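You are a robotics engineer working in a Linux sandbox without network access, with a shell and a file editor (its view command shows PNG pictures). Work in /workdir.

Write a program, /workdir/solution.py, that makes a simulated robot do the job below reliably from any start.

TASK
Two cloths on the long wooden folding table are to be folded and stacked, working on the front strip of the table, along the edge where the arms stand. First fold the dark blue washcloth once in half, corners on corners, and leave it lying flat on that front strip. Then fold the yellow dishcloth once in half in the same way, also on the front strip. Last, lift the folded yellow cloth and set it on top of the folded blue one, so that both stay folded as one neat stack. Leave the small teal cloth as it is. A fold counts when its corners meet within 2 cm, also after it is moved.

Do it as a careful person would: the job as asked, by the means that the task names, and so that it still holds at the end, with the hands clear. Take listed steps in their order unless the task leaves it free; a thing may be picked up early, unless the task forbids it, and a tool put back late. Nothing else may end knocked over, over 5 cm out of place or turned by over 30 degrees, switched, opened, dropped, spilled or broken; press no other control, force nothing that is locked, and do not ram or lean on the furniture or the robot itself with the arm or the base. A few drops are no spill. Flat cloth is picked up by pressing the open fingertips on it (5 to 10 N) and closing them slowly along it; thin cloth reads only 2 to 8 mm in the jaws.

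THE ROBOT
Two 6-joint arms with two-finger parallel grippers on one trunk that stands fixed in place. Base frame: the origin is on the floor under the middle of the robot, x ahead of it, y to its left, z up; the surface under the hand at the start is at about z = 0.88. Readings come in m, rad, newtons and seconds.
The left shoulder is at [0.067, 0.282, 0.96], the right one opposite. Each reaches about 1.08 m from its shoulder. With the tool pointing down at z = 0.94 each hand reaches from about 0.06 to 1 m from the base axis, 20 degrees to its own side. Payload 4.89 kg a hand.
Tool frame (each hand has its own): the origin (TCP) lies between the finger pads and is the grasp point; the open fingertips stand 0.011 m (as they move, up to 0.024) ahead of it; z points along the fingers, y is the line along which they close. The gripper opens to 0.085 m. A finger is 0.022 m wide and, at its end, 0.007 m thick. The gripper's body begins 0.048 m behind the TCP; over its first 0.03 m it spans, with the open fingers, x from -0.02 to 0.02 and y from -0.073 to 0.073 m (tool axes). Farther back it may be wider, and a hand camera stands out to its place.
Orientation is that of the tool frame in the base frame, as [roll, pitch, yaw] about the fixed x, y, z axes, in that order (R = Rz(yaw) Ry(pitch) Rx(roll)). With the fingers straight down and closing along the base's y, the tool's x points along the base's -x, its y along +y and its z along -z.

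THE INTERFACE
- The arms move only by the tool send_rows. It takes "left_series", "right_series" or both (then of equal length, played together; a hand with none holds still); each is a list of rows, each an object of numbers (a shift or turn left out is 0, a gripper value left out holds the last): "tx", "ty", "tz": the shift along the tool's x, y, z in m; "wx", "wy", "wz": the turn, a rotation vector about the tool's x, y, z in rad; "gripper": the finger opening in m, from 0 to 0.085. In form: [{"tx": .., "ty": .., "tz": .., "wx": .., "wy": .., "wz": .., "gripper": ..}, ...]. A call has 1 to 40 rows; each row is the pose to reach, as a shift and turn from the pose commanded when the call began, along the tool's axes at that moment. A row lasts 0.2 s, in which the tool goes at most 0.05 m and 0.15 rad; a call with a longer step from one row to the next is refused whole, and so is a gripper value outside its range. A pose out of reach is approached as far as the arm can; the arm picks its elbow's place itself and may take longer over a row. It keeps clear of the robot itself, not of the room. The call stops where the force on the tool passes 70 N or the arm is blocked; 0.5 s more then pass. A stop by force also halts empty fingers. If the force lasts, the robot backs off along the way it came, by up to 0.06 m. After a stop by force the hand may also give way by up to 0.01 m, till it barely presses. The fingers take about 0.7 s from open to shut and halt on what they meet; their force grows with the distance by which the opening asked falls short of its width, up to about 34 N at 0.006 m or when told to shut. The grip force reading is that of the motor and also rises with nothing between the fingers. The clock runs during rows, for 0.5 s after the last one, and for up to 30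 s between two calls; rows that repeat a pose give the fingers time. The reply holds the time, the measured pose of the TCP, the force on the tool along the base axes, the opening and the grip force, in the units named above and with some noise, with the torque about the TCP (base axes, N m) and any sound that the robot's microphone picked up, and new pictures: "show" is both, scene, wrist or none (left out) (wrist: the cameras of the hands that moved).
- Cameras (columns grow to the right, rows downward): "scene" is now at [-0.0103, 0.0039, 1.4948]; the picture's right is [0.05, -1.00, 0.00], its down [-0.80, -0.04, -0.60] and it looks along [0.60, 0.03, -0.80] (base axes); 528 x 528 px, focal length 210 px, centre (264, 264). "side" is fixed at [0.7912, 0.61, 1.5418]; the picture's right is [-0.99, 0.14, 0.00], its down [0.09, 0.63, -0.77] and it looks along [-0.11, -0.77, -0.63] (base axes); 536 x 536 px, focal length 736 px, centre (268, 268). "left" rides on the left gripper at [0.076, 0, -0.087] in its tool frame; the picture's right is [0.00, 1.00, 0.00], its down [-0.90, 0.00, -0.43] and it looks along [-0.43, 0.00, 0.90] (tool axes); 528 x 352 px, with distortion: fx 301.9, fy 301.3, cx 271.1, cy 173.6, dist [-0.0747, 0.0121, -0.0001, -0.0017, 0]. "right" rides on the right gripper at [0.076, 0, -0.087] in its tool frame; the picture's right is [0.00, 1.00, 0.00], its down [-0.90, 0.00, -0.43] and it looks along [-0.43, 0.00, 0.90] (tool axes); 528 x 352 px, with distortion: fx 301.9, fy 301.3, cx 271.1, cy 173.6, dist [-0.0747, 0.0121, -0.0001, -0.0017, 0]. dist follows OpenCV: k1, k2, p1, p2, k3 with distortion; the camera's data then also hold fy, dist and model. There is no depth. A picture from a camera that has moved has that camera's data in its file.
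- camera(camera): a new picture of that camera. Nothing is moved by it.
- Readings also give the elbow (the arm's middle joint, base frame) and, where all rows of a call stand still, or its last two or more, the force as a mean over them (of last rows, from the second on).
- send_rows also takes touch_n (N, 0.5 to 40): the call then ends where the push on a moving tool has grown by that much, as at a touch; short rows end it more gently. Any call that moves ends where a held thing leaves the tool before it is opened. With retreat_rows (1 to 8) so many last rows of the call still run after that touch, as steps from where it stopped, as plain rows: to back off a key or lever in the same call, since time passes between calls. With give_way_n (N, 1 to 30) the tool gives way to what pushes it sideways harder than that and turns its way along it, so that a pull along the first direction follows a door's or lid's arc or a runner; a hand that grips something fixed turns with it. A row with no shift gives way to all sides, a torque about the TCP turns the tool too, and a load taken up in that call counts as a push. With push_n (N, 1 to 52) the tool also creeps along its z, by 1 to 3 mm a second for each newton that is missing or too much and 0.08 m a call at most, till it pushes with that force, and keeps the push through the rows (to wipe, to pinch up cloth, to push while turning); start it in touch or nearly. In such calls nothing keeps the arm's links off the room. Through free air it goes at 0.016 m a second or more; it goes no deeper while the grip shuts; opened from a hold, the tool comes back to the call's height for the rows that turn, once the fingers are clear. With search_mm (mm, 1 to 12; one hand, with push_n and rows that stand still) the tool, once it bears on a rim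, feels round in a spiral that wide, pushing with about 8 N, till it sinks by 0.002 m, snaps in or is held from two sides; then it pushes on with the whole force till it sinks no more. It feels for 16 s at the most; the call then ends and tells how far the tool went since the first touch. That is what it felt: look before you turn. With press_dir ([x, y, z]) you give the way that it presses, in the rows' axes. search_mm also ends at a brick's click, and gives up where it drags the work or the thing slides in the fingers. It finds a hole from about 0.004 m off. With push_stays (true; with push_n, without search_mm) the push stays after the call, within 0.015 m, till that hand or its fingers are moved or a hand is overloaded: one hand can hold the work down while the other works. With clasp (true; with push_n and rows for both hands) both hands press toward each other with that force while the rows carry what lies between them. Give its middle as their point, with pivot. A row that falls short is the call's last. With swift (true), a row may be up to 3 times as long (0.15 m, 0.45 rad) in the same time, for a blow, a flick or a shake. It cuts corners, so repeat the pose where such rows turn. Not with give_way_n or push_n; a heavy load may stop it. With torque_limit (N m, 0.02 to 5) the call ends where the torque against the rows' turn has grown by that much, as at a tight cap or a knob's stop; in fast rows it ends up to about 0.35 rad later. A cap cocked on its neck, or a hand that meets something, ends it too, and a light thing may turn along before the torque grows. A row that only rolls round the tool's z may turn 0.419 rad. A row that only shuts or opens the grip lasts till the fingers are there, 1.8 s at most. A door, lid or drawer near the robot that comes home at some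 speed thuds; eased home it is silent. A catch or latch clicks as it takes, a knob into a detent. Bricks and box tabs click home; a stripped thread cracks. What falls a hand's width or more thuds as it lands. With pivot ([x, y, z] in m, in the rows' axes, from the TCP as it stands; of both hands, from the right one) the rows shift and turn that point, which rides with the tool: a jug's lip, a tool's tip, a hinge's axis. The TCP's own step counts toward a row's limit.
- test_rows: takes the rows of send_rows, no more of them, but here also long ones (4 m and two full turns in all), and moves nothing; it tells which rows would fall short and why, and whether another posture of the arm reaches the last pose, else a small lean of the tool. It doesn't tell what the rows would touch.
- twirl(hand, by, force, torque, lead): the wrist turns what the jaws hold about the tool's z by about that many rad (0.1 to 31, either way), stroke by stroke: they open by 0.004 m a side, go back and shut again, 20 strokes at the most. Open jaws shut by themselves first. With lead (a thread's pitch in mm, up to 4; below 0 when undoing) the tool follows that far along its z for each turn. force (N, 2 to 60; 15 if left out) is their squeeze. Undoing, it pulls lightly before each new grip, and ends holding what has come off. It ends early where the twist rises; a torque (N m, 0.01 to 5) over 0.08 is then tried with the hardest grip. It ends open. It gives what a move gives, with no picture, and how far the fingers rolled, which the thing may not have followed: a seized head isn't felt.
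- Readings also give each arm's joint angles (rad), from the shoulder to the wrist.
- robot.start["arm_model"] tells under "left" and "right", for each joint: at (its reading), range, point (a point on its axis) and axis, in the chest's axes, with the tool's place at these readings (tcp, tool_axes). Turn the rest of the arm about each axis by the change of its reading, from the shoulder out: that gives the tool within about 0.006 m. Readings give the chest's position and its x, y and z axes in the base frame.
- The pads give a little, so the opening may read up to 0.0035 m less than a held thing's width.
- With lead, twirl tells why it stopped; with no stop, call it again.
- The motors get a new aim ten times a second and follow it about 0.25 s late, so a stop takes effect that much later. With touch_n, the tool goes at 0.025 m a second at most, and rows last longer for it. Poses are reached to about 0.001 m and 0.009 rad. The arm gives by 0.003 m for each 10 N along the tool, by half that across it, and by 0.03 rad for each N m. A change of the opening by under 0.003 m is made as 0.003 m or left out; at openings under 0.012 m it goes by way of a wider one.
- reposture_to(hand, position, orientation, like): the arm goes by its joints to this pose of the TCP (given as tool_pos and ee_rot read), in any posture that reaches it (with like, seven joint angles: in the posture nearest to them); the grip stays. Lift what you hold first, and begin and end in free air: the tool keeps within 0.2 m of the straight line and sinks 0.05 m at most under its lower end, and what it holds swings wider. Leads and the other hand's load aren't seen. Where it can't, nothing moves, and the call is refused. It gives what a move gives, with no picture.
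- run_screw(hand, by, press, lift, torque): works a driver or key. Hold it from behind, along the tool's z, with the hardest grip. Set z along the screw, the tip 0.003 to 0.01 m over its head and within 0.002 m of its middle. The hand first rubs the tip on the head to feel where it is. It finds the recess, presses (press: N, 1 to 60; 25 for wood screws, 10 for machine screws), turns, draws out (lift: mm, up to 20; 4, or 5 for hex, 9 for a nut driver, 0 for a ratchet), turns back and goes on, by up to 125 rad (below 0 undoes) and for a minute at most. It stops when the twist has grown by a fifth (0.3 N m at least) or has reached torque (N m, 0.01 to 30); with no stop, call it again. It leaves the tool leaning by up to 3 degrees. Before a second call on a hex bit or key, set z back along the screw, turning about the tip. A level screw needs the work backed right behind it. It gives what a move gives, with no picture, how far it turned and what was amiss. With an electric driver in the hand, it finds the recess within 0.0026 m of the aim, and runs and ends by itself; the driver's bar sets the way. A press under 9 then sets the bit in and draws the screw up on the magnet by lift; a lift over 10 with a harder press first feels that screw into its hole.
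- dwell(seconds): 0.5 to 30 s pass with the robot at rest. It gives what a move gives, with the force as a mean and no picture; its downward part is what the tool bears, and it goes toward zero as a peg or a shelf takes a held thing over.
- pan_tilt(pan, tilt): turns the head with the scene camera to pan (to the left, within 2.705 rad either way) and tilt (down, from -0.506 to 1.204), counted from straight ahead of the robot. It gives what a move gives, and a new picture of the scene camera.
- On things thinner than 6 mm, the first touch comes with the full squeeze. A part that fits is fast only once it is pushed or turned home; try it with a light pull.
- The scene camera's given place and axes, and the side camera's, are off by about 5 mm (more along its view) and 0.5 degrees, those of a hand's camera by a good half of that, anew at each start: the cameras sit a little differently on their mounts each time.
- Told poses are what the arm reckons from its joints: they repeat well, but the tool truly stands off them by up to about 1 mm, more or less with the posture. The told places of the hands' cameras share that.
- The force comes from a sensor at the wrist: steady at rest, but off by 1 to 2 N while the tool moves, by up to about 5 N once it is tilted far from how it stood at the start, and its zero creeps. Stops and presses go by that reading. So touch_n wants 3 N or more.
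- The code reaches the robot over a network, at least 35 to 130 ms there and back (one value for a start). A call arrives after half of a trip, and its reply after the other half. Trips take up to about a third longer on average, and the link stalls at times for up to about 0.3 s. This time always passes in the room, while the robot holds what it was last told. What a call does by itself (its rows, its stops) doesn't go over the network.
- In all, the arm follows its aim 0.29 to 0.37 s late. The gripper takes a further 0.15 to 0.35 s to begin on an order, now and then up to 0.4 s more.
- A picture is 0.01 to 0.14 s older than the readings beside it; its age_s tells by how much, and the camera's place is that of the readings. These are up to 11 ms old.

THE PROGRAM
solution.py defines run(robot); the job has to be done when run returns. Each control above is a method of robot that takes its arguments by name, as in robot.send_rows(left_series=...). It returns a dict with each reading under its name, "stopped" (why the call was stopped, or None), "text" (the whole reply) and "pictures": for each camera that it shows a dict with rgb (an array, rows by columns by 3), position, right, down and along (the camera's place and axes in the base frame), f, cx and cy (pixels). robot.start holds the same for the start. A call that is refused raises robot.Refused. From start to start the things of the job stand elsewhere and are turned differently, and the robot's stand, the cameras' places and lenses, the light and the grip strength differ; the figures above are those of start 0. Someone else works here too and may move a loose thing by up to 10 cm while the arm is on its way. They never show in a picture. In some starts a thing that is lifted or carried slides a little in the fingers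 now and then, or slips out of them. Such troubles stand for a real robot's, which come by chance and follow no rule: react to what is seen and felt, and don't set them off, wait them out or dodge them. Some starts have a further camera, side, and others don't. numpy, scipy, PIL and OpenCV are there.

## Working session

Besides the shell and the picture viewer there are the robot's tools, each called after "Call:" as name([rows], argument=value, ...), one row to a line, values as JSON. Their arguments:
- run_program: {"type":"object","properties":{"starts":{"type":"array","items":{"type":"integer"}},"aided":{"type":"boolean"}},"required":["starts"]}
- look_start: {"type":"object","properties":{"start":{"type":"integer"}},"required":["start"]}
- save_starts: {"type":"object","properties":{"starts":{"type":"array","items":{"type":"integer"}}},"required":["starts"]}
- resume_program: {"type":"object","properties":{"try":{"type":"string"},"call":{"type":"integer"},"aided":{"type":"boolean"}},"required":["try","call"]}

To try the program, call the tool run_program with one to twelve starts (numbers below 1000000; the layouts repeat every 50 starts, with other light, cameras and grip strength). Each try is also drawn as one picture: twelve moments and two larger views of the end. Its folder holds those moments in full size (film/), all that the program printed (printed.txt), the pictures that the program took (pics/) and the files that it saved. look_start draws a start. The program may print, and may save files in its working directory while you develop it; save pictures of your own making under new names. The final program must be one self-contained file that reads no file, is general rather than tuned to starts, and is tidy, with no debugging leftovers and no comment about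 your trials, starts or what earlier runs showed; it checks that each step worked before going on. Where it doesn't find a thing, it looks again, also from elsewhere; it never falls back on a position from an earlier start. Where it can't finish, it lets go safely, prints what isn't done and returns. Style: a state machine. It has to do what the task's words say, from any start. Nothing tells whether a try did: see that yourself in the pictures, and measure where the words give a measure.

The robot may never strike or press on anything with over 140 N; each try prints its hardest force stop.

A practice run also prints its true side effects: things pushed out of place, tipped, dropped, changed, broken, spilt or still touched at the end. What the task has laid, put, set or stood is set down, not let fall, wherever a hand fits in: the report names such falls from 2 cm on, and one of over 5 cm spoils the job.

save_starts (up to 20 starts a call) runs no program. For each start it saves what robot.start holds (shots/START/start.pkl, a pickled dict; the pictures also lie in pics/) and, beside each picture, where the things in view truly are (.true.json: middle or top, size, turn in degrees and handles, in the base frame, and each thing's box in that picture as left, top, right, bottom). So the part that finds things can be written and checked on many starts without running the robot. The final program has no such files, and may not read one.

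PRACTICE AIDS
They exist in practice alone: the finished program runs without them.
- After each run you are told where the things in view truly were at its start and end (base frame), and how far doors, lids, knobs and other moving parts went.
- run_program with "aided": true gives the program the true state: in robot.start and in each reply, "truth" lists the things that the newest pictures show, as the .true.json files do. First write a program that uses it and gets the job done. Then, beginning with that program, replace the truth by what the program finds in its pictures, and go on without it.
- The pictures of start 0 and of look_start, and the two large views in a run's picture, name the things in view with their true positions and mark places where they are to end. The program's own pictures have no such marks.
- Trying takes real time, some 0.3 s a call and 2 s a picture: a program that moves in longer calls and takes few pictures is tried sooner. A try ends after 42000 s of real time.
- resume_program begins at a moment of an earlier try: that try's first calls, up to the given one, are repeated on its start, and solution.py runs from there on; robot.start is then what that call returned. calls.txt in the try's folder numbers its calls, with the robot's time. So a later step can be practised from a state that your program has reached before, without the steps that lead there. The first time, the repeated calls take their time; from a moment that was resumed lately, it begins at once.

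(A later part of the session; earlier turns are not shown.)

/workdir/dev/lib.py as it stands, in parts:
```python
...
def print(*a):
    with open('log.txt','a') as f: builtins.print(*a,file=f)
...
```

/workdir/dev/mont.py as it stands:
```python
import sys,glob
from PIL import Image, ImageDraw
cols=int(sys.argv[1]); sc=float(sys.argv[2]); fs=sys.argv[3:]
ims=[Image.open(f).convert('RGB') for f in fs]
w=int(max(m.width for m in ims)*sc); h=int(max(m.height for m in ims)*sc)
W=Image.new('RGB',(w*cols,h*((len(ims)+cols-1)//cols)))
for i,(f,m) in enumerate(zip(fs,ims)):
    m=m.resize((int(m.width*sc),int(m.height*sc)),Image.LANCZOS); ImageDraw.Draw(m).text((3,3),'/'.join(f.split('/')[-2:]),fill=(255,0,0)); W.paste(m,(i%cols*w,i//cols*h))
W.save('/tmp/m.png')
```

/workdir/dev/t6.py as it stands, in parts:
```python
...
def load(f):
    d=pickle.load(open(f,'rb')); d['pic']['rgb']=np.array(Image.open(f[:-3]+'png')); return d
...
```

Call:
run_program(starts=[0,1,2,4,5,6], aided=true)

```text
start 0: the program ran to its end; ended at 265 s after 162 calls; force stops 0; side effects: none; picture: runs/024_start0/film.png
truly, at the start (base frame, m): blue washcloth middle [0.528, 0.038, 0.883], its own corners [[0.421, 0.135, 0.883], [0.429, -0.063, 0.883], [0.628, -0.055, 0.884], [0.62, 0.142, 0.884]], 100% lying open; folding table front top [0.495, 0.04, 0.88], turned -90.0 degrees; yellow dishcloth middle [0.528, -0.262, 0.881], its own corners [[0.434, -0.168, 0.881], [0.421, -0.336, 0.881], [0.617, -0.352, 0.883], [0.631, -0.185, 0.881]], 100% lying open; sponge middle [0.625, 0.37, 0.896]; stain brush middle [0.625, 0.24, 0.897], turned -80.0 degrees; kitchen scale tare button middle [0.664, -0.385, 0.899], slid to -0.0 (shut 0.0, open 0.002); dosing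 cup middle [0.735, 0.41, 0.91], turned -90.0 degrees; kitchen scale middle [0.75, -0.33, 0.889], turned -90.0 degrees; brass door key middle [0.785, 0.245, 0.881], turned -70.0 degrees; sock drawer middle [0.597, -0.18, 0.75], slid to -0.0 (shut 0.0, open 0.336); teal baby washcloth middle [0.699, 0.577, 0.883], its own corners [[0.627, 0.649, 0.884], [0.629, 0.511, 0.883], [0.766, 0.508, 0.885], [0.765, 0.646, 0.883]], 100% lying open; stain kit drawer middle [0.597, 0.26, 0.75], slid to 0.0 (shut 0.0, open 0.336); detergent pump middle [1.017, 0.34, 1.046], slid to -0.0 (shut 0.0, open 0.018); clothes peg leg middle [0.933, -0.233, 0.889], turned to -0.0 degrees (shut 0.0, open 22.0); clothes peg middle [0.935, -0.222, 0.889], turned 0.0 degrees; clothes peg middle [0.935, -0.256, 0.889], turned 0.0 degrees
truly, at the end (base frame, m): blue washcloth middle [0.48, 0.029, 0.886], its own corners [[0.426, 0.126, 0.883], [0.439, -0.07, 0.883], [0.439, -0.068, 0.895], [0.431, 0.127, 0.891]], 53% lying open; folding table front top [0.495, 0.04, 0.88], turned -90.0 degrees; yellow dishcloth middle [0.473, 0.032, 0.898], its own corners [[0.432, 0.117, 0.895], [0.446, -0.049, 0.893], [0.456, -0.049, 0.898], [0.444, 0.115, 0.897]], 39% lying open; stain brush middle [0.625, 0.24, 0.897], turned -80.0 degrees; sponge middle [0.625, 0.37, 0.896]; kitchen scale tare button middle [0.664, -0.385, 0.899], slid to -0.0 (shut 0.0, open 0.002); kitchen scale middle [0.75, -0.33, 0.889], turned -90.0 degrees; dosing cup middle [0.735, 0.41, 0.91], turned -90.0 degrees; stain kit drawer middle [0.597, 0.26, 0.75], slid to 0.0 (shut 0.0, open 0.336); sock drawer middle [0.597, -0.18, 0.75], slid to -0.0 (shut 0.0, open 0.336)
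truly, parts that move: kitchen scale tare button slides from 0 (shut) to 2 (open) mm: -0 at the start, -0 to -0 on the way, -0 at the end; sock drawer slides from 0 (shut) to 336 (open) mm: -0 at the start, -0 to -0 on the way, -0 at the end; stain kit drawer slides from 0 (shut) to 336 (open) mm: 0 at the start, 0 to 0 on the way, 0 at the end; detergent pump slides from 0 (shut) to 18 (open) mm: -0 at the start, -0 to -0 on the way, -0 at the end; clothes peg leg turns from 0 (shut) to 22 (open) degrees: -0 at the start, -0 to -0 on the way, -0 at the end; clothes peg leg turns from 0 (shut) to 22 (open) degrees: -0 at the start, -0 to -0 on the way, -0 at the end; clothes peg leg turns from 0 (shut) to 22 (open) degrees: -0 at the start, -0 to -0 on the way, -0 at the end; spare pacs drawer slides from 0 (shut) to 336 (open) mm: 0 at the start, 0 to 0 on the way, 0 at the end

start 1: the program ran to its end; ended at 309 s after 185 calls; force stops 0; side effects: none; picture: runs/024_start1/film.png
truly, at the start (base frame, m): blue washcloth middle [0.578, 0.088, 0.883], its own corners [[0.471, 0.185, 0.883], [0.479, -0.013, 0.883], [0.678, -0.005, 0.884], [0.67, 0.192, 0.884]], 100% lying open; folding table front top [0.545, 0.09, 0.88], turned -90.0 degrees; yellow dishcloth middle [0.578, -0.212, 0.881], its own corners [[0.484, -0.118, 0.881], [0.471, -0.286, 0.881], [0.667, -0.302, 0.883], [0.681, -0.135, 0.881]], 100% lying open; sponge middle [0.586, 0.42, 0.896]; dosing cup middle [0.696, 0.46, 0.91], turned -90.0 degrees; stain brush middle [0.586, 0.29, 0.897], turned -80.0 degrees; kitchen scale tare button middle [0.714, -0.335, 0.899], slid to -0.0 (shut 0.0, open 0.002); brass door key middle [0.835, 0.295, 0.881], turned -70.0 degrees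; kitchen scale middle [0.8, -0.28, 0.889], turned -90.0 degrees; teal baby washcloth middle [0.749, 0.627, 0.883], its own corners [[0.677, 0.699, 0.884], [0.679, 0.561, 0.883], [0.816, 0.558, 0.885], [0.815, 0.696, 0.883]], 100% lying open; sock drawer middle [0.647, -0.13, 0.75], slid to -0.0 (shut 0.0, open 0.336); stain kit drawer middle [0.647, 0.31, 0.75], slid to 0.0 (shut 0.0, open 0.336)
truly, at the end (base frame, m): blue washcloth middle [0.5, 0.091, 0.887], its own corners [[0.452, 0.19, 0.883], [0.457, -0.007, 0.883], [0.454, -0.006, 0.896], [0.454, 0.19, 0.89]], 54% lying open; folding table front top [0.545, 0.09, 0.88], turned -90.0 degrees; yellow dishcloth middle [0.586, -0.199, 0.887], its own corners [[0.491, -0.153, 0.881], [0.602, -0.262, 0.914], [0.647, -0.281, 0.884], [0.63, -0.118, 0.882]], 54% lying open; stain brush middle [0.586, 0.29, 0.897], turned -80.0 degrees; kitchen scale tare button middle [0.714, -0.335, 0.899], slid to -0.0 (shut 0.0, open 0.002); sponge middle [0.586, 0.42, 0.896]; kitchen scale middle [0.8, -0.28, 0.889], turned -90.0 degrees; dosing cup middle [0.696, 0.46, 0.91], turned -90.0 degrees; brass door key middle [0.835, 0.295, 0.881], turned -70.0 degrees; stain kit drawer middle [0.647, 0.31, 0.75], slid to 0.0 (shut 0.0, open 0.336); sock drawer middle [0.647, -0.13, 0.75], slid to -0.0 (shut 0.0, open 0.336)
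truly, parts that move: kitchen scale tare button slides from 0 (shut) to 2 (open) mm: -0 at the start, -0 to -0 on the way, -0 at the end; sock drawer slides from 0 (shut) to 336 (open) mm: -0 at the start, -0 to -0 on the way, -0 at the end; stain kit drawer slides from 0 (shut) to 336 (open) mm: 0 at the start, 0 to 0 on the way, 0 at the end; clothes peg leg turns from 0 (shut) to 22 (open) degrees: -0 at the start, -0 to -0 on the way, -0 at the end; clothes peg leg turns from 0 (shut) to 22 (open) degrees: -0 at the start, -0 to -0 on the way, -0 at the end; spare pacs drawer slides from 0 (shut) to 336 (open) mm: 0 at the start, 0 to 0 on the way, 0 at the end; clothes peg leg turns from 0 (shut) to 22 (open) degrees: -0 at the start, -0 to -0 on the way, -0 at the end; clothes peg leg turns from 0 (shut) to 22 (open) degrees: -0 at the start, -0 to -0 on the way, -0 at the end
Not done: fold yellow, stack (too many tries at 'spread').

start 2: the program ran to its end; ended at 272 s after 165 calls; force stops 0; side effects: none; picture: runs/024_start2/film.png
truly, at the start (base frame, m): blue washcloth middle [0.628, 0.088, 0.883], its own corners [[0.521, 0.185, 0.883], [0.529, -0.013, 0.883], [0.728, -0.005, 0.884], [0.72, 0.192, 0.884]], 100% lying open; folding table front top [0.595, 0.09, 0.88], turned -90.0 degrees; yellow dishcloth middle [0.628, -0.212, 0.881], its own corners [[0.534, -0.118, 0.881], [0.521, -0.286, 0.881], [0.717, -0.302, 0.883], [0.731, -0.135, 0.881]], 100% lying open; kitchen scale tare button middle [0.764, -0.335, 0.899], slid to -0.0 (shut 0.0, open 0.002); kitchen scale middle [0.85, -0.28, 0.889], turned -90.0 degrees; stain brush middle [0.625, 0.29, 0.897], turned -80.0 degrees; sponge middle [0.625, 0.42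, 0.896]; dosing cup middle [0.735, 0.46, 0.91], turned -90.0 degrees; sock drawer middle [0.697, -0.13, 0.75], slid to -0.0 (shut 0.0, open 0.336); hand crank washer lid middle [0.941, -0.57, 1.056], turned to -0.0 degrees (shut 0.0, open 105.0); hand washer crank middle [0.95, -0.585, 1.001], turned to -0.0 degrees (shut 0.0, open 360.0); clothes peg leg middle [1.033, -0.251, 0.889], turned to -0.0 degrees (shut 0.0, open 22.0); clothes peg middle [1.035, -0.24, 0.889], turned 0.0 degrees; hand crank washer middle [0.961, -0.57, 0.967], turned -90.0 degrees; clothes peg leg middle [1.033, -0.217, 0.889], turned to -0.0 degrees (shut 0.0, open 22.0); clothes peg middle [1.035, -0.206, 0.889], turned 0.0 degrees
truly, at the end (base frame, m): blue washcloth middle [0.561, 0.085, 0.887], its own corners [[0.494, 0.175, 0.883], [0.533, -0.019, 0.883], [0.537, -0.018, 0.896], [0.498, 0.173, 0.891]], 53% lying open; folding table front top [0.595, 0.09, 0.88], turned -90.0 degrees; yellow dishcloth middle [0.613, -0.198, 0.884], its own corners [[0.637, -0.109, 0.883], [0.661, -0.273, 0.883], [0.559, -0.287, 0.889], [0.535, -0.125, 0.89]], 70% lying open; stain brush middle [0.625, 0.29, 0.897], turned -80.0 degrees; sponge middle [0.625, 0.42, 0.896]; kitchen scale tare button middle [0.764, -0.335, 0.899], slid to -0.0 (shut 0.0, open 0.002); dosing cup middle [0.735, 0.46, 0.91], turned -90.0 degrees; kitchen scale middle [0.85, -0.28, 0.889], turned -90.0 degrees; sock drawer middle [0.697, -0.13, 0.75], slid to -0.0 (shut 0.0, open 0.336); stain kit drawer middle [0.697, 0.31, 0.75], slid to 0.0 (shut 0.0, open 0.336); brass door key middle [0.885, 0.295, 0.881], turned -70.0 degrees
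truly, parts that move: kitchen scale tare button slides from 0 (shut) to 2 (open) mm: -0 at the start, -0 to -0 on the way, -0 at the end; sock drawer slides from 0 (shut) to 336 (open) mm: -0 at the start, -0 to -0 on the way, -0 at the end; hand crank washer lid turns from 0 (shut) to 105 (open) degrees: -0 at the start, -0 to -0 on the way, -0 at the end; hand washer crank turns from 0 (shut) to 360 (open) degrees: -0 at the start, -0 to -0 on the way, -0 at the end; clothes peg leg turns from 0 (shut) to 22 (open) degrees: -0 at the start, -0 to -0 on the way, -0 at the end; clothes peg leg turns from 0 (shut) to 22 (open) degrees: -0 at the start, -0 to -0 on the way, -0 at the end; stain kit drawer slides from 0 (shut) to 336 (open) mm: 0 at the start, 0 to 0 on the way, 0 at the end; clothes peg leg turns from 0 (shut) to 22 (open) degrees: -0 at the start, -0 to -0 on the way, -0 at the end
Not done: fold yellow, stack (too many tries at 'spread').

start 4: the program ran to its end; ended at 209 s after 129 calls; force stops 0; side effects: none; picture: runs/024_start4/film.png
truly, at the start (base frame, m): blue washcloth middle [0.628, 0.088, 0.883], its own corners [[0.521, 0.185, 0.883], [0.529, -0.013, 0.883], [0.728, -0.005, 0.884], [0.72, 0.192, 0.884]], 100% lying open; folding table front top [0.595, 0.09, 0.88], turned -90.0 degrees; yellow dishcloth middle [0.628, -0.212, 0.881], its own corners [[0.534, -0.118, 0.881], [0.521, -0.286, 0.881], [0.717, -0.302, 0.883], [0.731, -0.135, 0.881]], 100% lying open; stain brush middle [0.659, 0.29, 0.897], turned -80.0 degrees; kitchen scale tare button middle [0.764, -0.335, 0.899], slid to -0.0 (shut 0.0, open 0.002); sponge middle [0.659, 0.42, 0.896]; kitchen scale middle [0.85, -0.28, 0.889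], turned -90.0 degrees; sock drawer middle [0.697, -0.13, 0.75], slid to -0.0 (shut 0.0, open 0.336); dosing cup middle [0.769, 0.46, 0.91], turned -90.0 degrees
truly, at the end (base frame, m): blue washcloth middle [0.564, 0.083, 0.886], its own corners [[0.531, 0.192, 0.883], [0.492, -0.001, 0.883], [0.505, -0.002, 0.893], [0.545, 0.187, 0.893]], 54% lying open; folding table front top [0.595, 0.09, 0.88], turned -90.0 degrees; yellow dishcloth middle [0.606, -0.171, 0.887], its own corners [[0.615, -0.075, 0.884], [0.632, -0.236, 0.883], [0.562, -0.261, 0.888], [0.579, -0.099, 0.888]], 50% lying open; stain brush middle [0.659, 0.29, 0.897], turned -80.0 degrees; sponge middle [0.659, 0.42, 0.896]; kitchen scale tare button middle [0.764, -0.335, 0.899], slid to -0.0 (shut 0.0, open 0.002); kitchen scale middle [0.85, -0.28, 0.889], turned -90.0 degrees; dosing cup middle [0.769, 0.46, 0.91], turned -90.0 degrees; stain kit drawer middle [0.697, 0.31, 0.75], slid to 0.0 (shut 0.0, open 0.336); sock drawer middle [0.697, -0.13, 0.75], slid to -0.0 (shut 0.0, open 0.336); brass door key middle [0.885, 0.295, 0.881], turned -70.0 degrees
truly, parts that move: kitchen scale tare button slides from 0 (shut) to 2 (open) mm: -0 at the start, -0 to -0 on the way, -0 at the end; sock drawer slides from 0 (shut) to 336 (open) mm: -0 at the start, -0 to -0 on the way, -0 at the end; stain kit drawer slides from 0 (shut) to 336 (open) mm: 0 at the start, 0 to 0 on the way, 0 at the end; clothes peg leg turns from 0 (shut) to 22 (open) degrees: -0 at the start, -0 to -0 on the way, -0 at the end; clothes peg leg turns from 0 (shut) to 22 (open) degrees: -0 at the start, -0 to -0 on the way, -0 at the end; clothes peg leg turns from 0 (shut) to 22 (open) degrees: -0 at the start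, -0 to -0 on the way, -0 at the end; spare pacs drawer slides from 0 (shut) to 336 (open) mm: 0 at the start, 0 to 0 on the way, 0 at the end; clothes peg leg turns from 0 (shut) to 22 (open) degrees: -0 at the start, -0 to -0 on the way, -0 at the end
Not done: fold yellow, stack (too many tries at 'spread').

start 5: the program ran to its end; ended at 318 s after 184 calls; force stops 0; side effects: none; picture: runs/024_start5/film.png
truly, at the start (base frame, m): blue washcloth middle [0.578, 0.038, 0.883], its own corners [[0.471, 0.135, 0.883], [0.479, -0.063, 0.883], [0.678, -0.055, 0.884], [0.67, 0.142, 0.884]], 100% lying open; folding table front top [0.545, 0.04, 0.88], turned -90.0 degrees; yellow dishcloth middle [0.578, -0.262, 0.881], its own corners [[0.484, -0.168, 0.881], [0.471, -0.336, 0.881], [0.667, -0.352, 0.883], [0.681, -0.185, 0.881]], 100% lying open; stain brush middle [0.672, 0.24, 0.897], turned -80.0 degrees; sponge middle [0.672, 0.37, 0.896]; brass door key middle [0.835, 0.245, 0.881], turned -70.0 degrees; dosing cup middle [0.782, 0.41, 0.91], turned -90.0 degrees; stain kit drawer middle [0.647, 0.26, 0.75], slid to 0.0 (shut 0.0, open 0.336); kitchen scale tare button middle [0.714, -0.385, 0.899], slid to -0.0 (shut 0.0, open 0.002); sock drawer middle [0.647, -0.18, 0.75], slid to -0.0 (shut 0.0, open 0.336); kitchen scale middle [0.8, -0.33, 0.889], turned -90.0 degrees; laundry soap bar middle [1.0, 0.07, 0.898], turned -90.0 degrees; softener pump middle [1.067, 0.19, 1.046], slid to -0.0 (shut 0.0, open 0.018); soap dish middle [1.0, 0.07, 0.886], turned -90.0 degrees; teal baby washcloth middle [0.749, 0.577, 0.883], its own corners [[0.677, 0.649, 0.884], [0.679, 0.511, 0.883], [0.816, 0.508, 0.885], [0.815,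 0.646, 0.883]], 100% lying open; detergent pump middle [1.067, 0.34, 1.046], slid to -0.0 (shut 0.0, open 0.018)
truly, at the end (base frame, m): blue washcloth middle [0.543, 0.034, 0.886], its own corners [[0.498, 0.135, 0.883], [0.496, -0.062, 0.883], [0.496, -0.06, 0.895], [0.5, 0.135, 0.891]], 54% lying open; folding table front top [0.545, 0.04, 0.88], turned -90.0 degrees; yellow dishcloth middle [0.556, 0.035, 0.902], its own corners [[0.504, 0.119, 0.894], [0.506, -0.049, 0.893], [0.561, -0.043, 0.916], [0.556, 0.116, 0.897]], 42% lying open; stain brush middle [0.672, 0.24, 0.897], turned -80.0 degrees; sponge middle [0.672, 0.37, 0.896]; kitchen scale tare button middle [0.714, -0.385, 0.899], slid to -0.0 (shut 0.0, open 0.002); kitchen scale middle [0.8, -0.33, 0.889], turned -90.0 degrees; dosing cup middle [0.782, 0.41, 0.91], turned -90.0 degrees; brass door key middle [0.835, 0.245, 0.881], turned -70.0 degrees; sock drawer middle [0.647, -0.18, 0.75], slid to -0.0 (shut 0.0, open 0.336); stain kit drawer middle [0.647, 0.26, 0.75], slid to 0.0 (shut 0.0, open 0.336)
truly, parts that move: stain kit drawer slides from 0 (shut) to 336 (open) mm: 0 at the start, 0 to 0 on the way, 0 at the end; kitchen scale tare button slides from 0 (shut) to 2 (open) mm: -0 at the start, -0 to -0 on the way, -0 at the end; sock drawer slides from 0 (shut) to 336 (open) mm: -0 at the start, -0 to -0 on the way, -0 at the end; softener pump slides from 0 (shut) to 18 (open) mm: -0 at the start, -0 to -0 on the way, -0 at the end; detergent pump slides from 0 (shut) to 18 (open) mm: -0 at the start, -0 to -0 on the way, -0 at the end; clothes peg leg turns from 0 (shut) to 22 (open) degrees: -0 at the start, -0 to -0 on the way, -0 at the end; clothes peg leg turns from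 0 (shut) to 22 (open) degrees: -0 at the start, -0 to -0 on the way, -0 at the end; clothes peg leg turns from 0 (shut) to 22 (open) degrees: -0 at the start, -0 to -0 on the way, -0 at the end

start 6: the program ran to its end; ended at 335 s after 192 calls; force stops 0; side effects: none; picture: runs/024_start6/film.png
truly, at the start (base frame, m): blue washcloth middle [0.578, 0.038, 0.883], its own corners [[0.471, 0.135, 0.883], [0.479, -0.063, 0.883], [0.678, -0.055, 0.884], [0.67, 0.142, 0.884]], 100% lying open; folding table front top [0.545, 0.04, 0.88], turned -90.0 degrees; yellow dishcloth middle [0.578, -0.262, 0.881], its own corners [[0.484, -0.168, 0.881], [0.471, -0.336, 0.881], [0.667, -0.352, 0.883], [0.681, -0.185, 0.881]], 100% lying open; stain brush middle [0.609, 0.24, 0.897], turned -80.0 degrees; sponge middle [0.609, 0.37, 0.896]; kitchen scale tare button middle [0.714, -0.385, 0.899], slid to -0.0 (shut 0.0, open 0.002); dosing cup middle [0.719, 0.41, 0.91], turned -90.0 degrees; kitchen scale middle [0.8, -0.33, 0.889], turned -90.0 degrees; sock drawer middle [0.647, -0.18, 0.75], slid to -0.0 (shut 0.0, open 0.336); brass door key middle [0.835, 0.245, 0.881], turned -70.0 degrees; stain kit drawer middle [0.647, 0.26, 0.75], slid to 0.0 (shut 0.0, open 0.336)
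truly, at the end (base frame, m): blue washcloth middle [0.498, 0.047, 0.887], its own corners [[0.46, 0.15, 0.883], [0.446, -0.046, 0.883], [0.444, -0.045, 0.896], [0.459, 0.149, 0.891]], 53% lying open; folding table front top [0.545, 0.04, 0.88], turned -90.0 degrees; yellow dishcloth middle [0.578, -0.224, 0.885], its own corners [[0.489, -0.163, 0.881], [0.547, -0.318, 0.881], [0.629, -0.289, 0.891], [0.588, -0.133, 0.893]], 65% lying open; stain brush middle [0.609, 0.24, 0.897], turned -80.0 degrees; sponge middle [0.609, 0.37, 0.896]; kitchen scale tare button middle [0.72, -0.382, 0.899], slid to -0.0 (shut 0.0, open 0.002); dosing cup middle [0.719, 0.41, 0.91], turned -90.0 degrees; kitchen scale middle [0.81, -0.334, 0.889], turned -95.0 degrees; brass door key middle [0.835, 0.245, 0.881], turned -70.0 degrees; sock drawer middle [0.647, -0.18, 0.75], slid to -0.0 (shut 0.0, open 0.336); stain kit drawer middle [0.647, 0.26, 0.75], slid to 0.0 (shut 0.0, open 0.336)
truly, parts that move: kitchen scale tare button slides from 0 (shut) to 2 (open) mm: -0 at the start, -0 to -0 on the way, -0 at the end; sock drawer slides from 0 (shut) to 336 (open) mm: -0 at the start, -0 to -0 on the way, -0 at the end; stain kit drawer slides from 0 (shut) to 336 (open) mm: 0 at the start, 0 to 0 on the way, 0 at the end; clothes peg leg turns from 0 (shut) to 22 (open) degrees: -0 at the start, -0 to -0 on the way, -0 at the end; clothes peg leg turns from 0 (shut) to 22 (open) degrees: -0 at the start, -0 to -0 on the way, -0 at the end; clothes peg leg turns from 0 (shut) to 22 (open) degrees: -0 at the start, -0 to -0 on the way, -0 at the end; spare pacs drawer slides from 0 (shut) to 336 (open) mm: 0 at the start, 0 to 0 on the way, 0 at the end; hand crank washer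 lid turns from 0 (shut) to 105 (open) degrees: -0 at the start, -0 to -0 on the way, -0 at the end
Not done: fold yellow, stack (too many tries at 'spread').
```

```bash
cd /workdir; cat dev/trace.py; python3 dev/trace.py '024_start[05]' | cut -c1-260
```

```text
import sys,glob,pickle,re,ast,numpy as np
for pat in sys.argv[1:]:
  for d in sorted(glob.glob(f'/workdir/runs/{pat}')):
    print('==',d.split('/')[-1],open(d+'/printed.txt').read().strip()[-80:].replace('\n',' '))
    R=pickle.load(open(d+'/rec.pkl','rb')); print('  ',{k:v for k,v in R[0].items() if k not in('what','id')}); i=1; line=''
    for l in open(d+'/log.txt').read().split('\n')[1:]:
        if l.startswith('STATE'):
            s=l.split()[1]
            if s not in('survey','inspect'): line+=' '+s
        elif l.startswith('INDUCED'): line+=' !'+l.split()[1]
        elif 'STOP' in l: line+=' STOP'
        elif l.startswith('NOTE'):
            r=R[i] if i<len(R) else {}; i+=1
            if r.get('what')=='look_at' and 'depths' in r and r['state']!='stack':
                g=r.get('gap'); ex=''
                if g and max(r['depths'])<150: ex=f" gap{g} {np.linalg.norm(g,axis=1).round().astype(int).tolist()}"
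                print(f"   {line:28} {r['colour'][0]} D{r['depths']} W{r['widths']} S{r['size']} f{r['fill']:.2f} a{r['area'] if r['size'] else 0:.2f} sb{r['setback']}{ex}".replace(', ',',')); line=''
    if line: print('   ',line)
== 024_start0 
   {'CASE': '', 'HOW': (0.03, 0.025)}
                                b D[197,194] W[192,191] S0 f0.94 a0.00 sb0
    fold !shortblue             b D[103,100] W[191,195] S[196,192] f0.96 a0.53 sb18 gap[[23,0,8],[21,2,13]] [24,25]
    spread                      b D[196,193] W[192,190] S[196,192] f0.94 a1.03 sb0
    fold                        b D[97,97] W[190,197] S[196,192] f0.93 a0.52 sb0 gap[[5,1,8],[1,2,13]] [9,13]
    slide                       y D[196,193] W[165,165] S0 f0.95 a0.00 sb0
    fold !shortyellow           y D[99,96] W[165,170] S[194,165] f0.96 a0.52 sb19 gap[[21,-2,10],[19,1,10]] [23,21]
    spread                      y D[158,151] W[165,167] S[194,165] f0.96 a0.82 sb0
    spread                      y D[176,168] W[162,165] S[194,165] f0.92 a0.93 sb11
    fold                        y D[91,86] W[159,169] S[194,165] f0.94 a0.47 sb0 gap[[14,-1,4],[9,1,6]] [15,11]
                                y D[91,86] W[159,170] S[194,165] f0.95 a0.47 sb0 gap[[14,-1,4],[9,1,6]] [15,11]
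    grasp_crease stack check_stack y D[69,71] W[161,165] S[194,165] f0.94 a0.36 sb8 gap[[12,-2,2],[10,0,5]] [12,11]
== 024_start5 
   {'CASE': '', 'HOW': (0.03, 0.025)}
                                b D[194,196] W[188,187] S0 f0.95 a0.00 sb0
    fold !shortblue             b D[99,99] W[186,191] S[195,187] f0.96 a0.52 sb13 gap[[16,0,8],[15,2,12]] [18,19]
    spread                      b D[194,194] W[188,187] S[195,187] f0.95 a1.03 sb0
    fold                        b D[97,98] W[186,193] S[195,187] f0.92 a0.52 sb0 gap[[2,0,8],[0,2,13]] [8,13]
    slide                       y D[194,195] W[161,162] S0 f0.95 a0.00 sb0
    fold !shortyellow           y D[100,97] W[161,166] S[195,162] f0.96 a0.52 sb23 gap[[25,2,11],[18,6,11]] [27,22]
    spread                      y D[144,146] W[160,164] S[195,162] f0.96 a0.77 sb0 gap[[111,2,6],[116,6,9]] [111,117]
    spread                      y D[139,149] W[157,163] S[195,162] f0.92 a0.78 sb11 gap[[-116,-16,6],[-124,-13,8]] [117,125]
    spread STOP                 y D[126,88] W[162,162] S[195,162] f0.87 a0.60 sb7 gap[[-108,-10,4],[-63,9,14]] [109,65]
    spread slide                y D[93,86] W[159,164] S[195,162] f0.95 a0.47 sb0 gap[[48,8,6],[59,24,17]] [49,66]
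                                y D[93,86] W[158,164] S[195,162] f0.95 a0.47 sb0 gap[[48,8,6],[59,24,17]] [49,66]
    grasp_crease stack check_stack y D[76,84] W[158,158] S[195,162] f0.93 a0.41 sb6 gap[[52,-3,3],[55,6,23]] [52,60]
```

```bash
cd /workdir; python3 dev/trace.py '024_start[1246]' | grep -v " b D" | cut -c1-150; ls runs/024_start5/*.png | sed 's/.*\///' | tr '\n' ' ' | cut -c1-1200; grep -n "def spread" -A22 dev/sol_016.py | head -40
```

```text
== 024_start1 Not done: fold yellow, stack (too many tries at 'spread').
   {'CASE': '', 'HOW': (-0.025, -0.025)}
    slide                       y D[192,197] W[173,174] S0 f0.94 a0.00 sb0
    fold !shortyellow           y D[110,111] W[172,179] S[194,174] f0.91 a0.62 sb0 gap[[-33,2,10],[-32,5,8]] [35,33]
    spread slide                y D[184,187] W[174,172] S[194,174] f0.92 a1.01 sb0
    fold                        y D[72,77] W[178,179] S[194,174] f0.95 a0.40 sb30 gap[[29,-7,3],[26,-3,6]] [30,27]
    spread slide                y D[131,96] W[172,163] S[194,174] f0.81 a0.61 sb50 gap[[141,19,1],[71,4,-13]] [142,72]
    spread slide                y D[141,83] W[171,161] S[194,174] f0.73 a0.64 sb15 gap[[156,31,1],[67,-5,-22]] [159,71]
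    spread                      y D[120,46] W[198,158] S[194,174] f0.69 a0.53 sb0 gap[[139,35,1],[45,-19,-30]] [143,57]
== 024_start2 Not done: fold yellow, stack (too many tries at 'spread').
   {'CASE': '', 'HOW': (0.045, 0.012)}
    slide                       y D[192,198] W[168,168] S0 f0.94 a0.00 sb0
    fold !shortyellow           y D[95,98] W[170,174] S[195,168] f0.95 a0.52 sb17 gap[[14,-4,10],[19,-1,9]] [18,21]
    spread                      y D[134,145] W[168,172] S[195,168] f0.92 a0.74 sb0 gap[[99,-6,9],[115,-2,6]] [100,115]
    spread                      y D[134,140] W[166,171] S[195,168] f0.92 a0.74 sb17 gap[[-113,-5,6],[-112,-5,6]] [113,112]
    spread slide                y D[127,123] W[167,172] S[195,168] f0.95 a0.66 sb0 gap[[93,9,9],[78,15,9]] [94,80]
    spread                      y D[122,132] W[162,171] S[195,168] f0.91 a0.69 sb0 gap[[-102,-16,7],[-102,-14,6]] [103,103]
== 024_start4 Not done: fold yellow, stack (too many tries at 'spread').
   {'CASE': '', 'HOW': (0.012, 0.04)}
    slide                       y D[197,194] W[167,168] S0 f0.95 a0.00 sb0
    fold !shortyellow           y D[98,91] W[169,173] S[195,168] f0.94 a0.50 sb20 gap[[23,3,10],[10,9,10]] [25,17]
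    spread                      y D[137,134] W[167,173] S[195,168] f0.96 a0.71 sb0 gap[[101,0,8],[105,5,9]] [101,106]
    spread                      y D[132,128] W[164,173] S[195,168] f0.91 a0.72 sb11 gap[[-101,-2,0],[-97,-3,6]] [101,97]
    spread slide                y D[107,113] W[164,173] S[195,168] f0.94 a0.58 sb0 gap[[67,3,8],[74,5,9]] [68,75]
    spread                      y D[60,103] W[166,174] S[195,168] f0.78 a0.48 sb0 gap[[-36,-24,4],[-70,-25,5]] [43,74]
== 024_start6 Not done: fold yellow, stack (too many tries at 'spread').
   {'CASE': '', 'HOW': (-0.025, -0.025)}
    slide                       y D[199,196] W[166,164] S0 f0.94 a0.00 sb0
    fold !shortyellow           y D[111,111] W[165,170] S[197,165] f0.91 a0.61 sb0 gap[[-31,0,10],[-34,4,7]] [33,35]
    spread slide                y D[187,186] W[166,164] S[197,165] f0.93 a0.99 sb0
    fold                        y D[73,73] W[171,170] S[197,165] f0.94 a0.39 sb32 gap[[21,-5,3],[29,1,3]] [22,29]
    spread                      y D[134,123] W[165,166] S[197,165] f0.93 a0.67 sb0 gap[[127,10,0],[114,16,9]] [127,115]
    spread slide                y D[135,130] W[164,168] S[197,165] f0.91 a0.71 sb16 gap[[-106,-27,5],[-108,-26,6]] [109,111]
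    spread slide                y D[136,124] W[165,166] S[197,165] f0.90 a0.66 sb0 gap[[99,30,12],[82,29,10]] [104,88]
film.png v01_scene_survey.png v02_left_inspect.png v03_right_inspect.png v04_left_fold.png v05_right_fold.png v06_left_inspect.png v07_right_inspect.png v08_scene_survey.png v09_left_inspect.png v10_right_inspect.png v11_left_fold.png v12_right_fold.png v13_left_inspect.png v14_right_inspect.png v15_scene_survey.png v16_scene_survey.png v17_left_inspect.png v18_right_inspect.png v19_left_fold.png v20_right_fold.png v21_left_inspect.png v22_right_inspect.png v23_scene_survey.png v24_left_inspect.png v25_right_inspect.png v26_scene_survey.png v27_left_inspect.png v28_right_inspect.png v29_scene_survey.png v30_left_inspect.png v31_right_inspect.png v32_scene_survey.png v33_scene_survey.png v34_left_inspect.png v35_right_inspect.png v36_scene_survey.png v37_left_inspect.png v38_right_inspect.png v39_left_grasp_crease.png v40_right_grasp_crease.png v41_left_stack.png v42_right_stack.png v43_left_check_stack.png v44_right_check_stack.png 
623:    def spread(self):
624-        """Open a cloth that lies badly: lift it by its near edge and lay it out again."""
625-        cloth, grip = self.cloths[self.colour].reversed(), self.deepened(HEM)
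626-        hang = self.sizes.get(self.colour, (0.2,))[0] - grip.bite
627-        if self.pinch(cloth, grip):
628-            end = self.arms.tips + UP * 0.012
629-            if self.raise_edge(cloth, hang):
630-                self.lay_down(end, cloth.ahead, -cloth.ahead, hang)
631-        return self.survey
632-
633-    def grasp_crease(self):
634-        """Pinch the folded yellow cloth at both ends of its crease and lift it."""
635-        grip = self.deepened(CREASE)
636-        cloth = self.approach("yellow", grip)
637-        if cloth is None or not self.pinch(cloth, grip) or not self.raise_edge(cloth, cloth.depths.mean() - grip.bite):
638-            return self.survey
639-        self.picked_from = self.cloths["yellow"]
640-        return self.stack
641-
642-    def stack(self):
643-        """Carry the yellow cloth over the blue one and lay it there; if in doubt, lay it back."""
644-        base = self.look_at("blue", half_span=self.arms.half_span)
645-        if base is not None and self.arms.holding().all():
```

```bash
cd /workdir; python3 dev/mont.py 2 1 runs/024_start5/v21_left_inspect.png runs/024_start5/v22_right_inspect.png runs/024_start5/v24_left_inspect.png runs/024_start5/v25_right_inspect.png runs/024_start5/v34_left_inspect.png runs/024_start5/v35_right_inspect.png; python3 dev/trace.py '018_start*' '017_start*' | grep -A1 -E "short(yellow)" | cut -c1-140 | head -50
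```

```text
    fold !shortyellow           y D[98,96] W[165,170] S[195,165] f0.96 a0.52 sb0 gap[[52,-6,8],[57,-3,11]] [53,58]
                                y D[99,96] W[164,171] S[195,165] f0.96 a0.52 sb0 gap[[52,-6,8],[57,-3,11]] [53,58]
--
    fold !shortyellow           y D[104,107] W[173,178] S[194,173] f0.91 a0.59 sb0 gap[[-24,2,9],[-27,7,8]] [26,29]
    spread                      y D[71,68] W[176,178] S[194,173] f0.96 a0.37 sb0 gap[[10,-1,-2],[12,1,-3]] [10,12]
--
    fold !shortyellow           y D[94,101] W[168,174] S[194,167] f0.93 a0.53 sb23 gap[[21,-9,10],[24,-4,9]] [25,26]
     spread
--
    fold !shortyellow           y D[103,96] W[168,173] S[195,168] f0.94 a0.53 sb27 gap[[29,2,9],[18,7,10]] [30,22]
    spread slide                y D[170,167] W[167,169] S[195,168] f0.96 a0.88 sb0
--
    fold !shortyellow           y D[98,98] W[161,167] S[195,161] f0.96 a0.52 sb0 gap[[54,-8,4],[51,-5,5]] [55,51]
                                y D[98,97] W[161,166] S[195,161] f0.96 a0.53 sb0 gap[[54,-8,4],[51,-5,5]] [55,51]
--
    fold !shortyellow           y D[106,106] W[164,169] S[197,166] f0.91 a0.57 sb0 gap[[-22,1,9],[-26,4,8]] [24,27]
    spread                      y D[73,67] W[167,169] S[197,166] f0.94 a0.37 sb0 gap[[11,2,-1],[15,4,-2]] [11,16]
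--
    fold !shortyellow           y D[97,98] W[171,176] S[194,171] f0.96 a0.52 sb21 gap[[23,-1,10],[23,3,9]] [25,25]
     spread
--
    fold !shortyellow           y D[99,93] W[168,172] S[190,168] f0.95 a0.52 sb32 gap[[32,0,11],[66,6,3]] [34,66]
    spread slide                y D[179,178] W[163,168] S[190,168] f0.93 a0.99 sb0
--
    fold !shortyellow           y D[98,96] W[164,170] S[195,164] f0.96 a0.52 sb21 gap[[22,-2,10],[17,3,10]] [24,20]
    spread !spreadyellow        y D[178,162] W[157,165] S[195,164] f0.92 a0.91 sb0
--
    fold !shortyellow           y D[96,97] W[173,178] S[195,174] f0.94 a0.52 sb19 gap[[22,0,10],[15,3,10]] [24,18]
    spread !spreadyellow        y D[182,176] W[171,173] S[195,174] f0.93 a0.97 sb10
--
    fold !shortyellow           y D[98,99] W[168,173] S[195,168] f0.94 a0.52 sb24 gap[[28,1,12],[16,4,10]] [30,19]
    spread !spreadyellow        y D[179,177] W[168,168] S[195,168] f0.93 a0.97 sb0
--
    fold !shortyellow           y D[100,97] W[165,170] S[197,165] f0.92 a0.52 sb20 gap[[22,-1,10],[17,1,10]] [24,20]
    spread !spreadyellow        y D[180,174] W[165,165] S[197,165] f0.94 a0.94 sb9
--
    fold !shortyellow           y D[97,96] W[171,176] S[194,171] f0.96 a0.52 sb0 gap[[21,1,11],[16,4,10]] [24,19]
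                                y D[98,96] W[171,176] S[194,171] f0.96 a0.52 sb0 gap[[21,1,11],[16,4,10]] [24,19]
--
    fold !shortyellow           y D[97,94] W[162,169] S[195,163] f0.96 a0.51 sb15 gap[[17,-4,11],[14,1,10]] [21,17]
                                y D[97,94] W[163,169] S[195,163] f0.96 a0.52 sb16 gap[[17,-4,11],[14,1,10]] [21,17]
```

View /tmp/m.png

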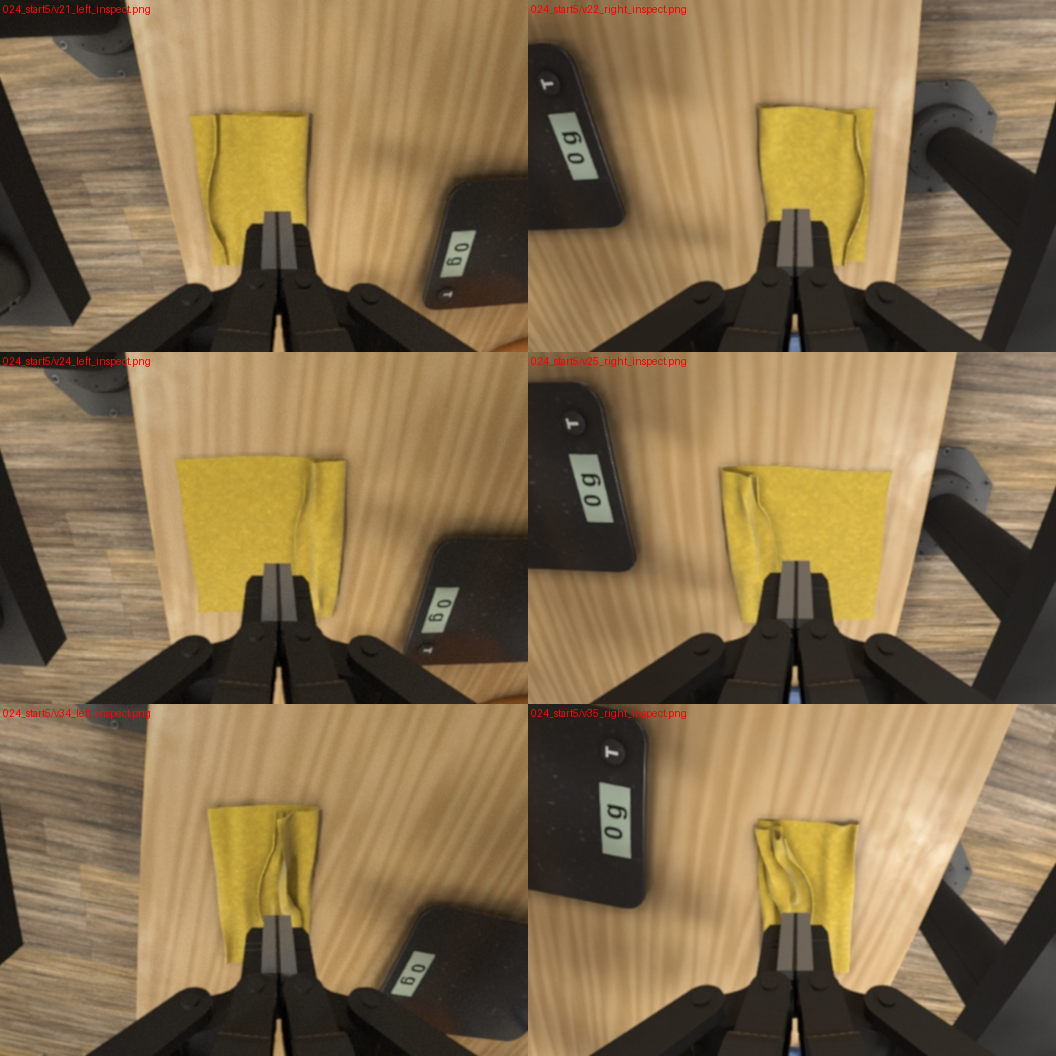

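```bash
cd /workdir; ls runs/024_start6/*.png | sed 's/.*\///; s/.png//' | tr '\n' ' ' | cut -c1-700; python3 - <<'E'
import pickle
R=pickle.load(open('/workdir/runs/024_start6/rec.pkl','rb'))
for r in [r for r in R if r.get('colour')=='yellow'][:6]: print(r['what'],r['state'],r['near'],r['far'],r.get('true'),r.get('top'))
E
grep -n "STATE fold" -A14 runs/024_start6/log.txt | grep -v NOTE | tail -14 | cut -c1-130
```

```text
film v01_scene_survey v02_left_inspect v03_right_inspect v04_left_fold v05_right_fold v06_left_inspect v07_right_inspect v08_scene_survey v09_left_inspect v10_right_inspect v11_left_fold v12_right_fold v13_left_inspect v14_right_inspect v15_scene_survey v16_scene_survey v17_left_inspect v18_right_inspect v19_left_fold v20_right_fold v21_left_inspect v22_right_inspect v23_scene_survey v24_scene_survey v25_left_inspect v26_right_inspect v27_left_fold v28_right_fold v29_left_inspect v30_right_inspect v31_scene_survey v32_left_inspect v33_right_inspect v34_scene_survey v35_scene_survey v36_left_inspect v37_right_inspect v38_scene_survey v39_scene_survey v40_left_inspect v41_right_inspect 
look_at inspect [[455, -156], [454, -322]] [[653, -167], [650, -331]] [[456, -153, 881], [448, -320, 881], [645, -329, 883], [652, -162, 881]] 0.883
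approach fold [[455, -156], [454, -322]] [[652, -167], [650, -331]] [[456, -153, 881], [448, -320, 881], [645, -329, 883], [652, -162, 881]] 0.883
look_at inspect [[422, -157], [421, -322]] [[533, -157], [531, -327]] [[459, -152, 881], [454, -320, 881], [420, -316, 888], [428, -152, 891]] 0.891
look_at inspect [[453, -158], [458, -324]] [[640, -162], [644, -326]] [[453, -155, 881], [453, -323, 881], [634, -322, 883], [641, -157, 883]] 0.891
approach fold [[453, -158], [458, -324]] [[638, -163], [641, -326]] [[453, -155, 881], [453, -323, 881], [634, -322, 883], [641, -157, 883]] 0.891
look_at inspect [[452, -154], [459, -325]] [[525, -152], [532, -322]] [[452, -150, 881], [453, -318, 881], [482, -317, 884], [473, -155, 884]] 0.899
116:STATE fold ['fold yellow']
117-   [180.3] move [636, -178, 964] Fz=-0.5 g=34.0 gf=0.1 | [639, -310, 964] Fz=0.2 g=34.0 gf=0.1 
119-   [182.2] move [633, -178, 923] Fz=0.0 g=34.0 gf=0.0 | [636, -310, 924] Fz=0.3 g=34.0 gf=0.1 
120-   [184.0] push [633, -178, 909] Fz=-0.4 g=34.0 gf=0.0 | [636, -310, 911] Fz=0.3 g=34.0 gf=0.0 
121-   [185.8] push [633, -179, 904] Fz=7.4 g=34.4 gf=0.9 | [636, -310, 904] Fz=9.3 g=34.4 gf=1.0 
122-   [187.4] push [624, -179, 905] Fz=7.8 g=13.7 gf=0.1 | [627, -310, 906] Fz=7.4 g=14.0 gf=0.1 
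123-   [189.2] push [620, -179, 905] Fz=6.9 g=2.9 gf=24.9 | [622, -310, 906] Fz=7.0 g=2.3 gf=24.9 
124-   [194.1] move [456, -174, 917] Fz=-1.0 g=2.9 gf=24.9 | [468, -307, 917] Fz=0.7 g=2.0 gf=24.3 
125-   [195.7] move [456, -174, 917] Fz=-1.0 g=20.0 gf=0.1 | [468, -307, 917] Fz=0.8 g=20.0 gf=0.2 
126-   [198.1] move [424, -174, 915] Fz=-0.4 g=20.0 gf=0.0 | [436, -309, 916] Fz=0.3 g=20.0 gf=0.1 
127-   [199.2] move [424, -174, 915] Fz=-0.5 g=20.0 gf=0.0 | [436, -309, 916] Fz=-0.1 g=20.0 gf=0.0 
128-   [200.8] move [423, -174, 955] Fz=-0.8 g=20.0 gf=0.1 | [435, -309, 956] Fz=-0.3 g=20.0 gf=0.1 
129-STATE inspect ['fold yellow']
130-   [202.6] move [500, -174, 1050] Fz=-0.3 g=0.0 gf=20.2 | [504, -309, 1050] Fz=-0.3 g=0.0 gf=19.4 
```

```bash
cd /workdir; python3 dev/mont.py 2 1 runs/024_start6/v25_left_inspect.png runs/024_start6/v26_right_inspect.png runs/024_start6/v29_left_inspect.png runs/024_start6/v30_right_inspect.png
```

```text
(no output)
```

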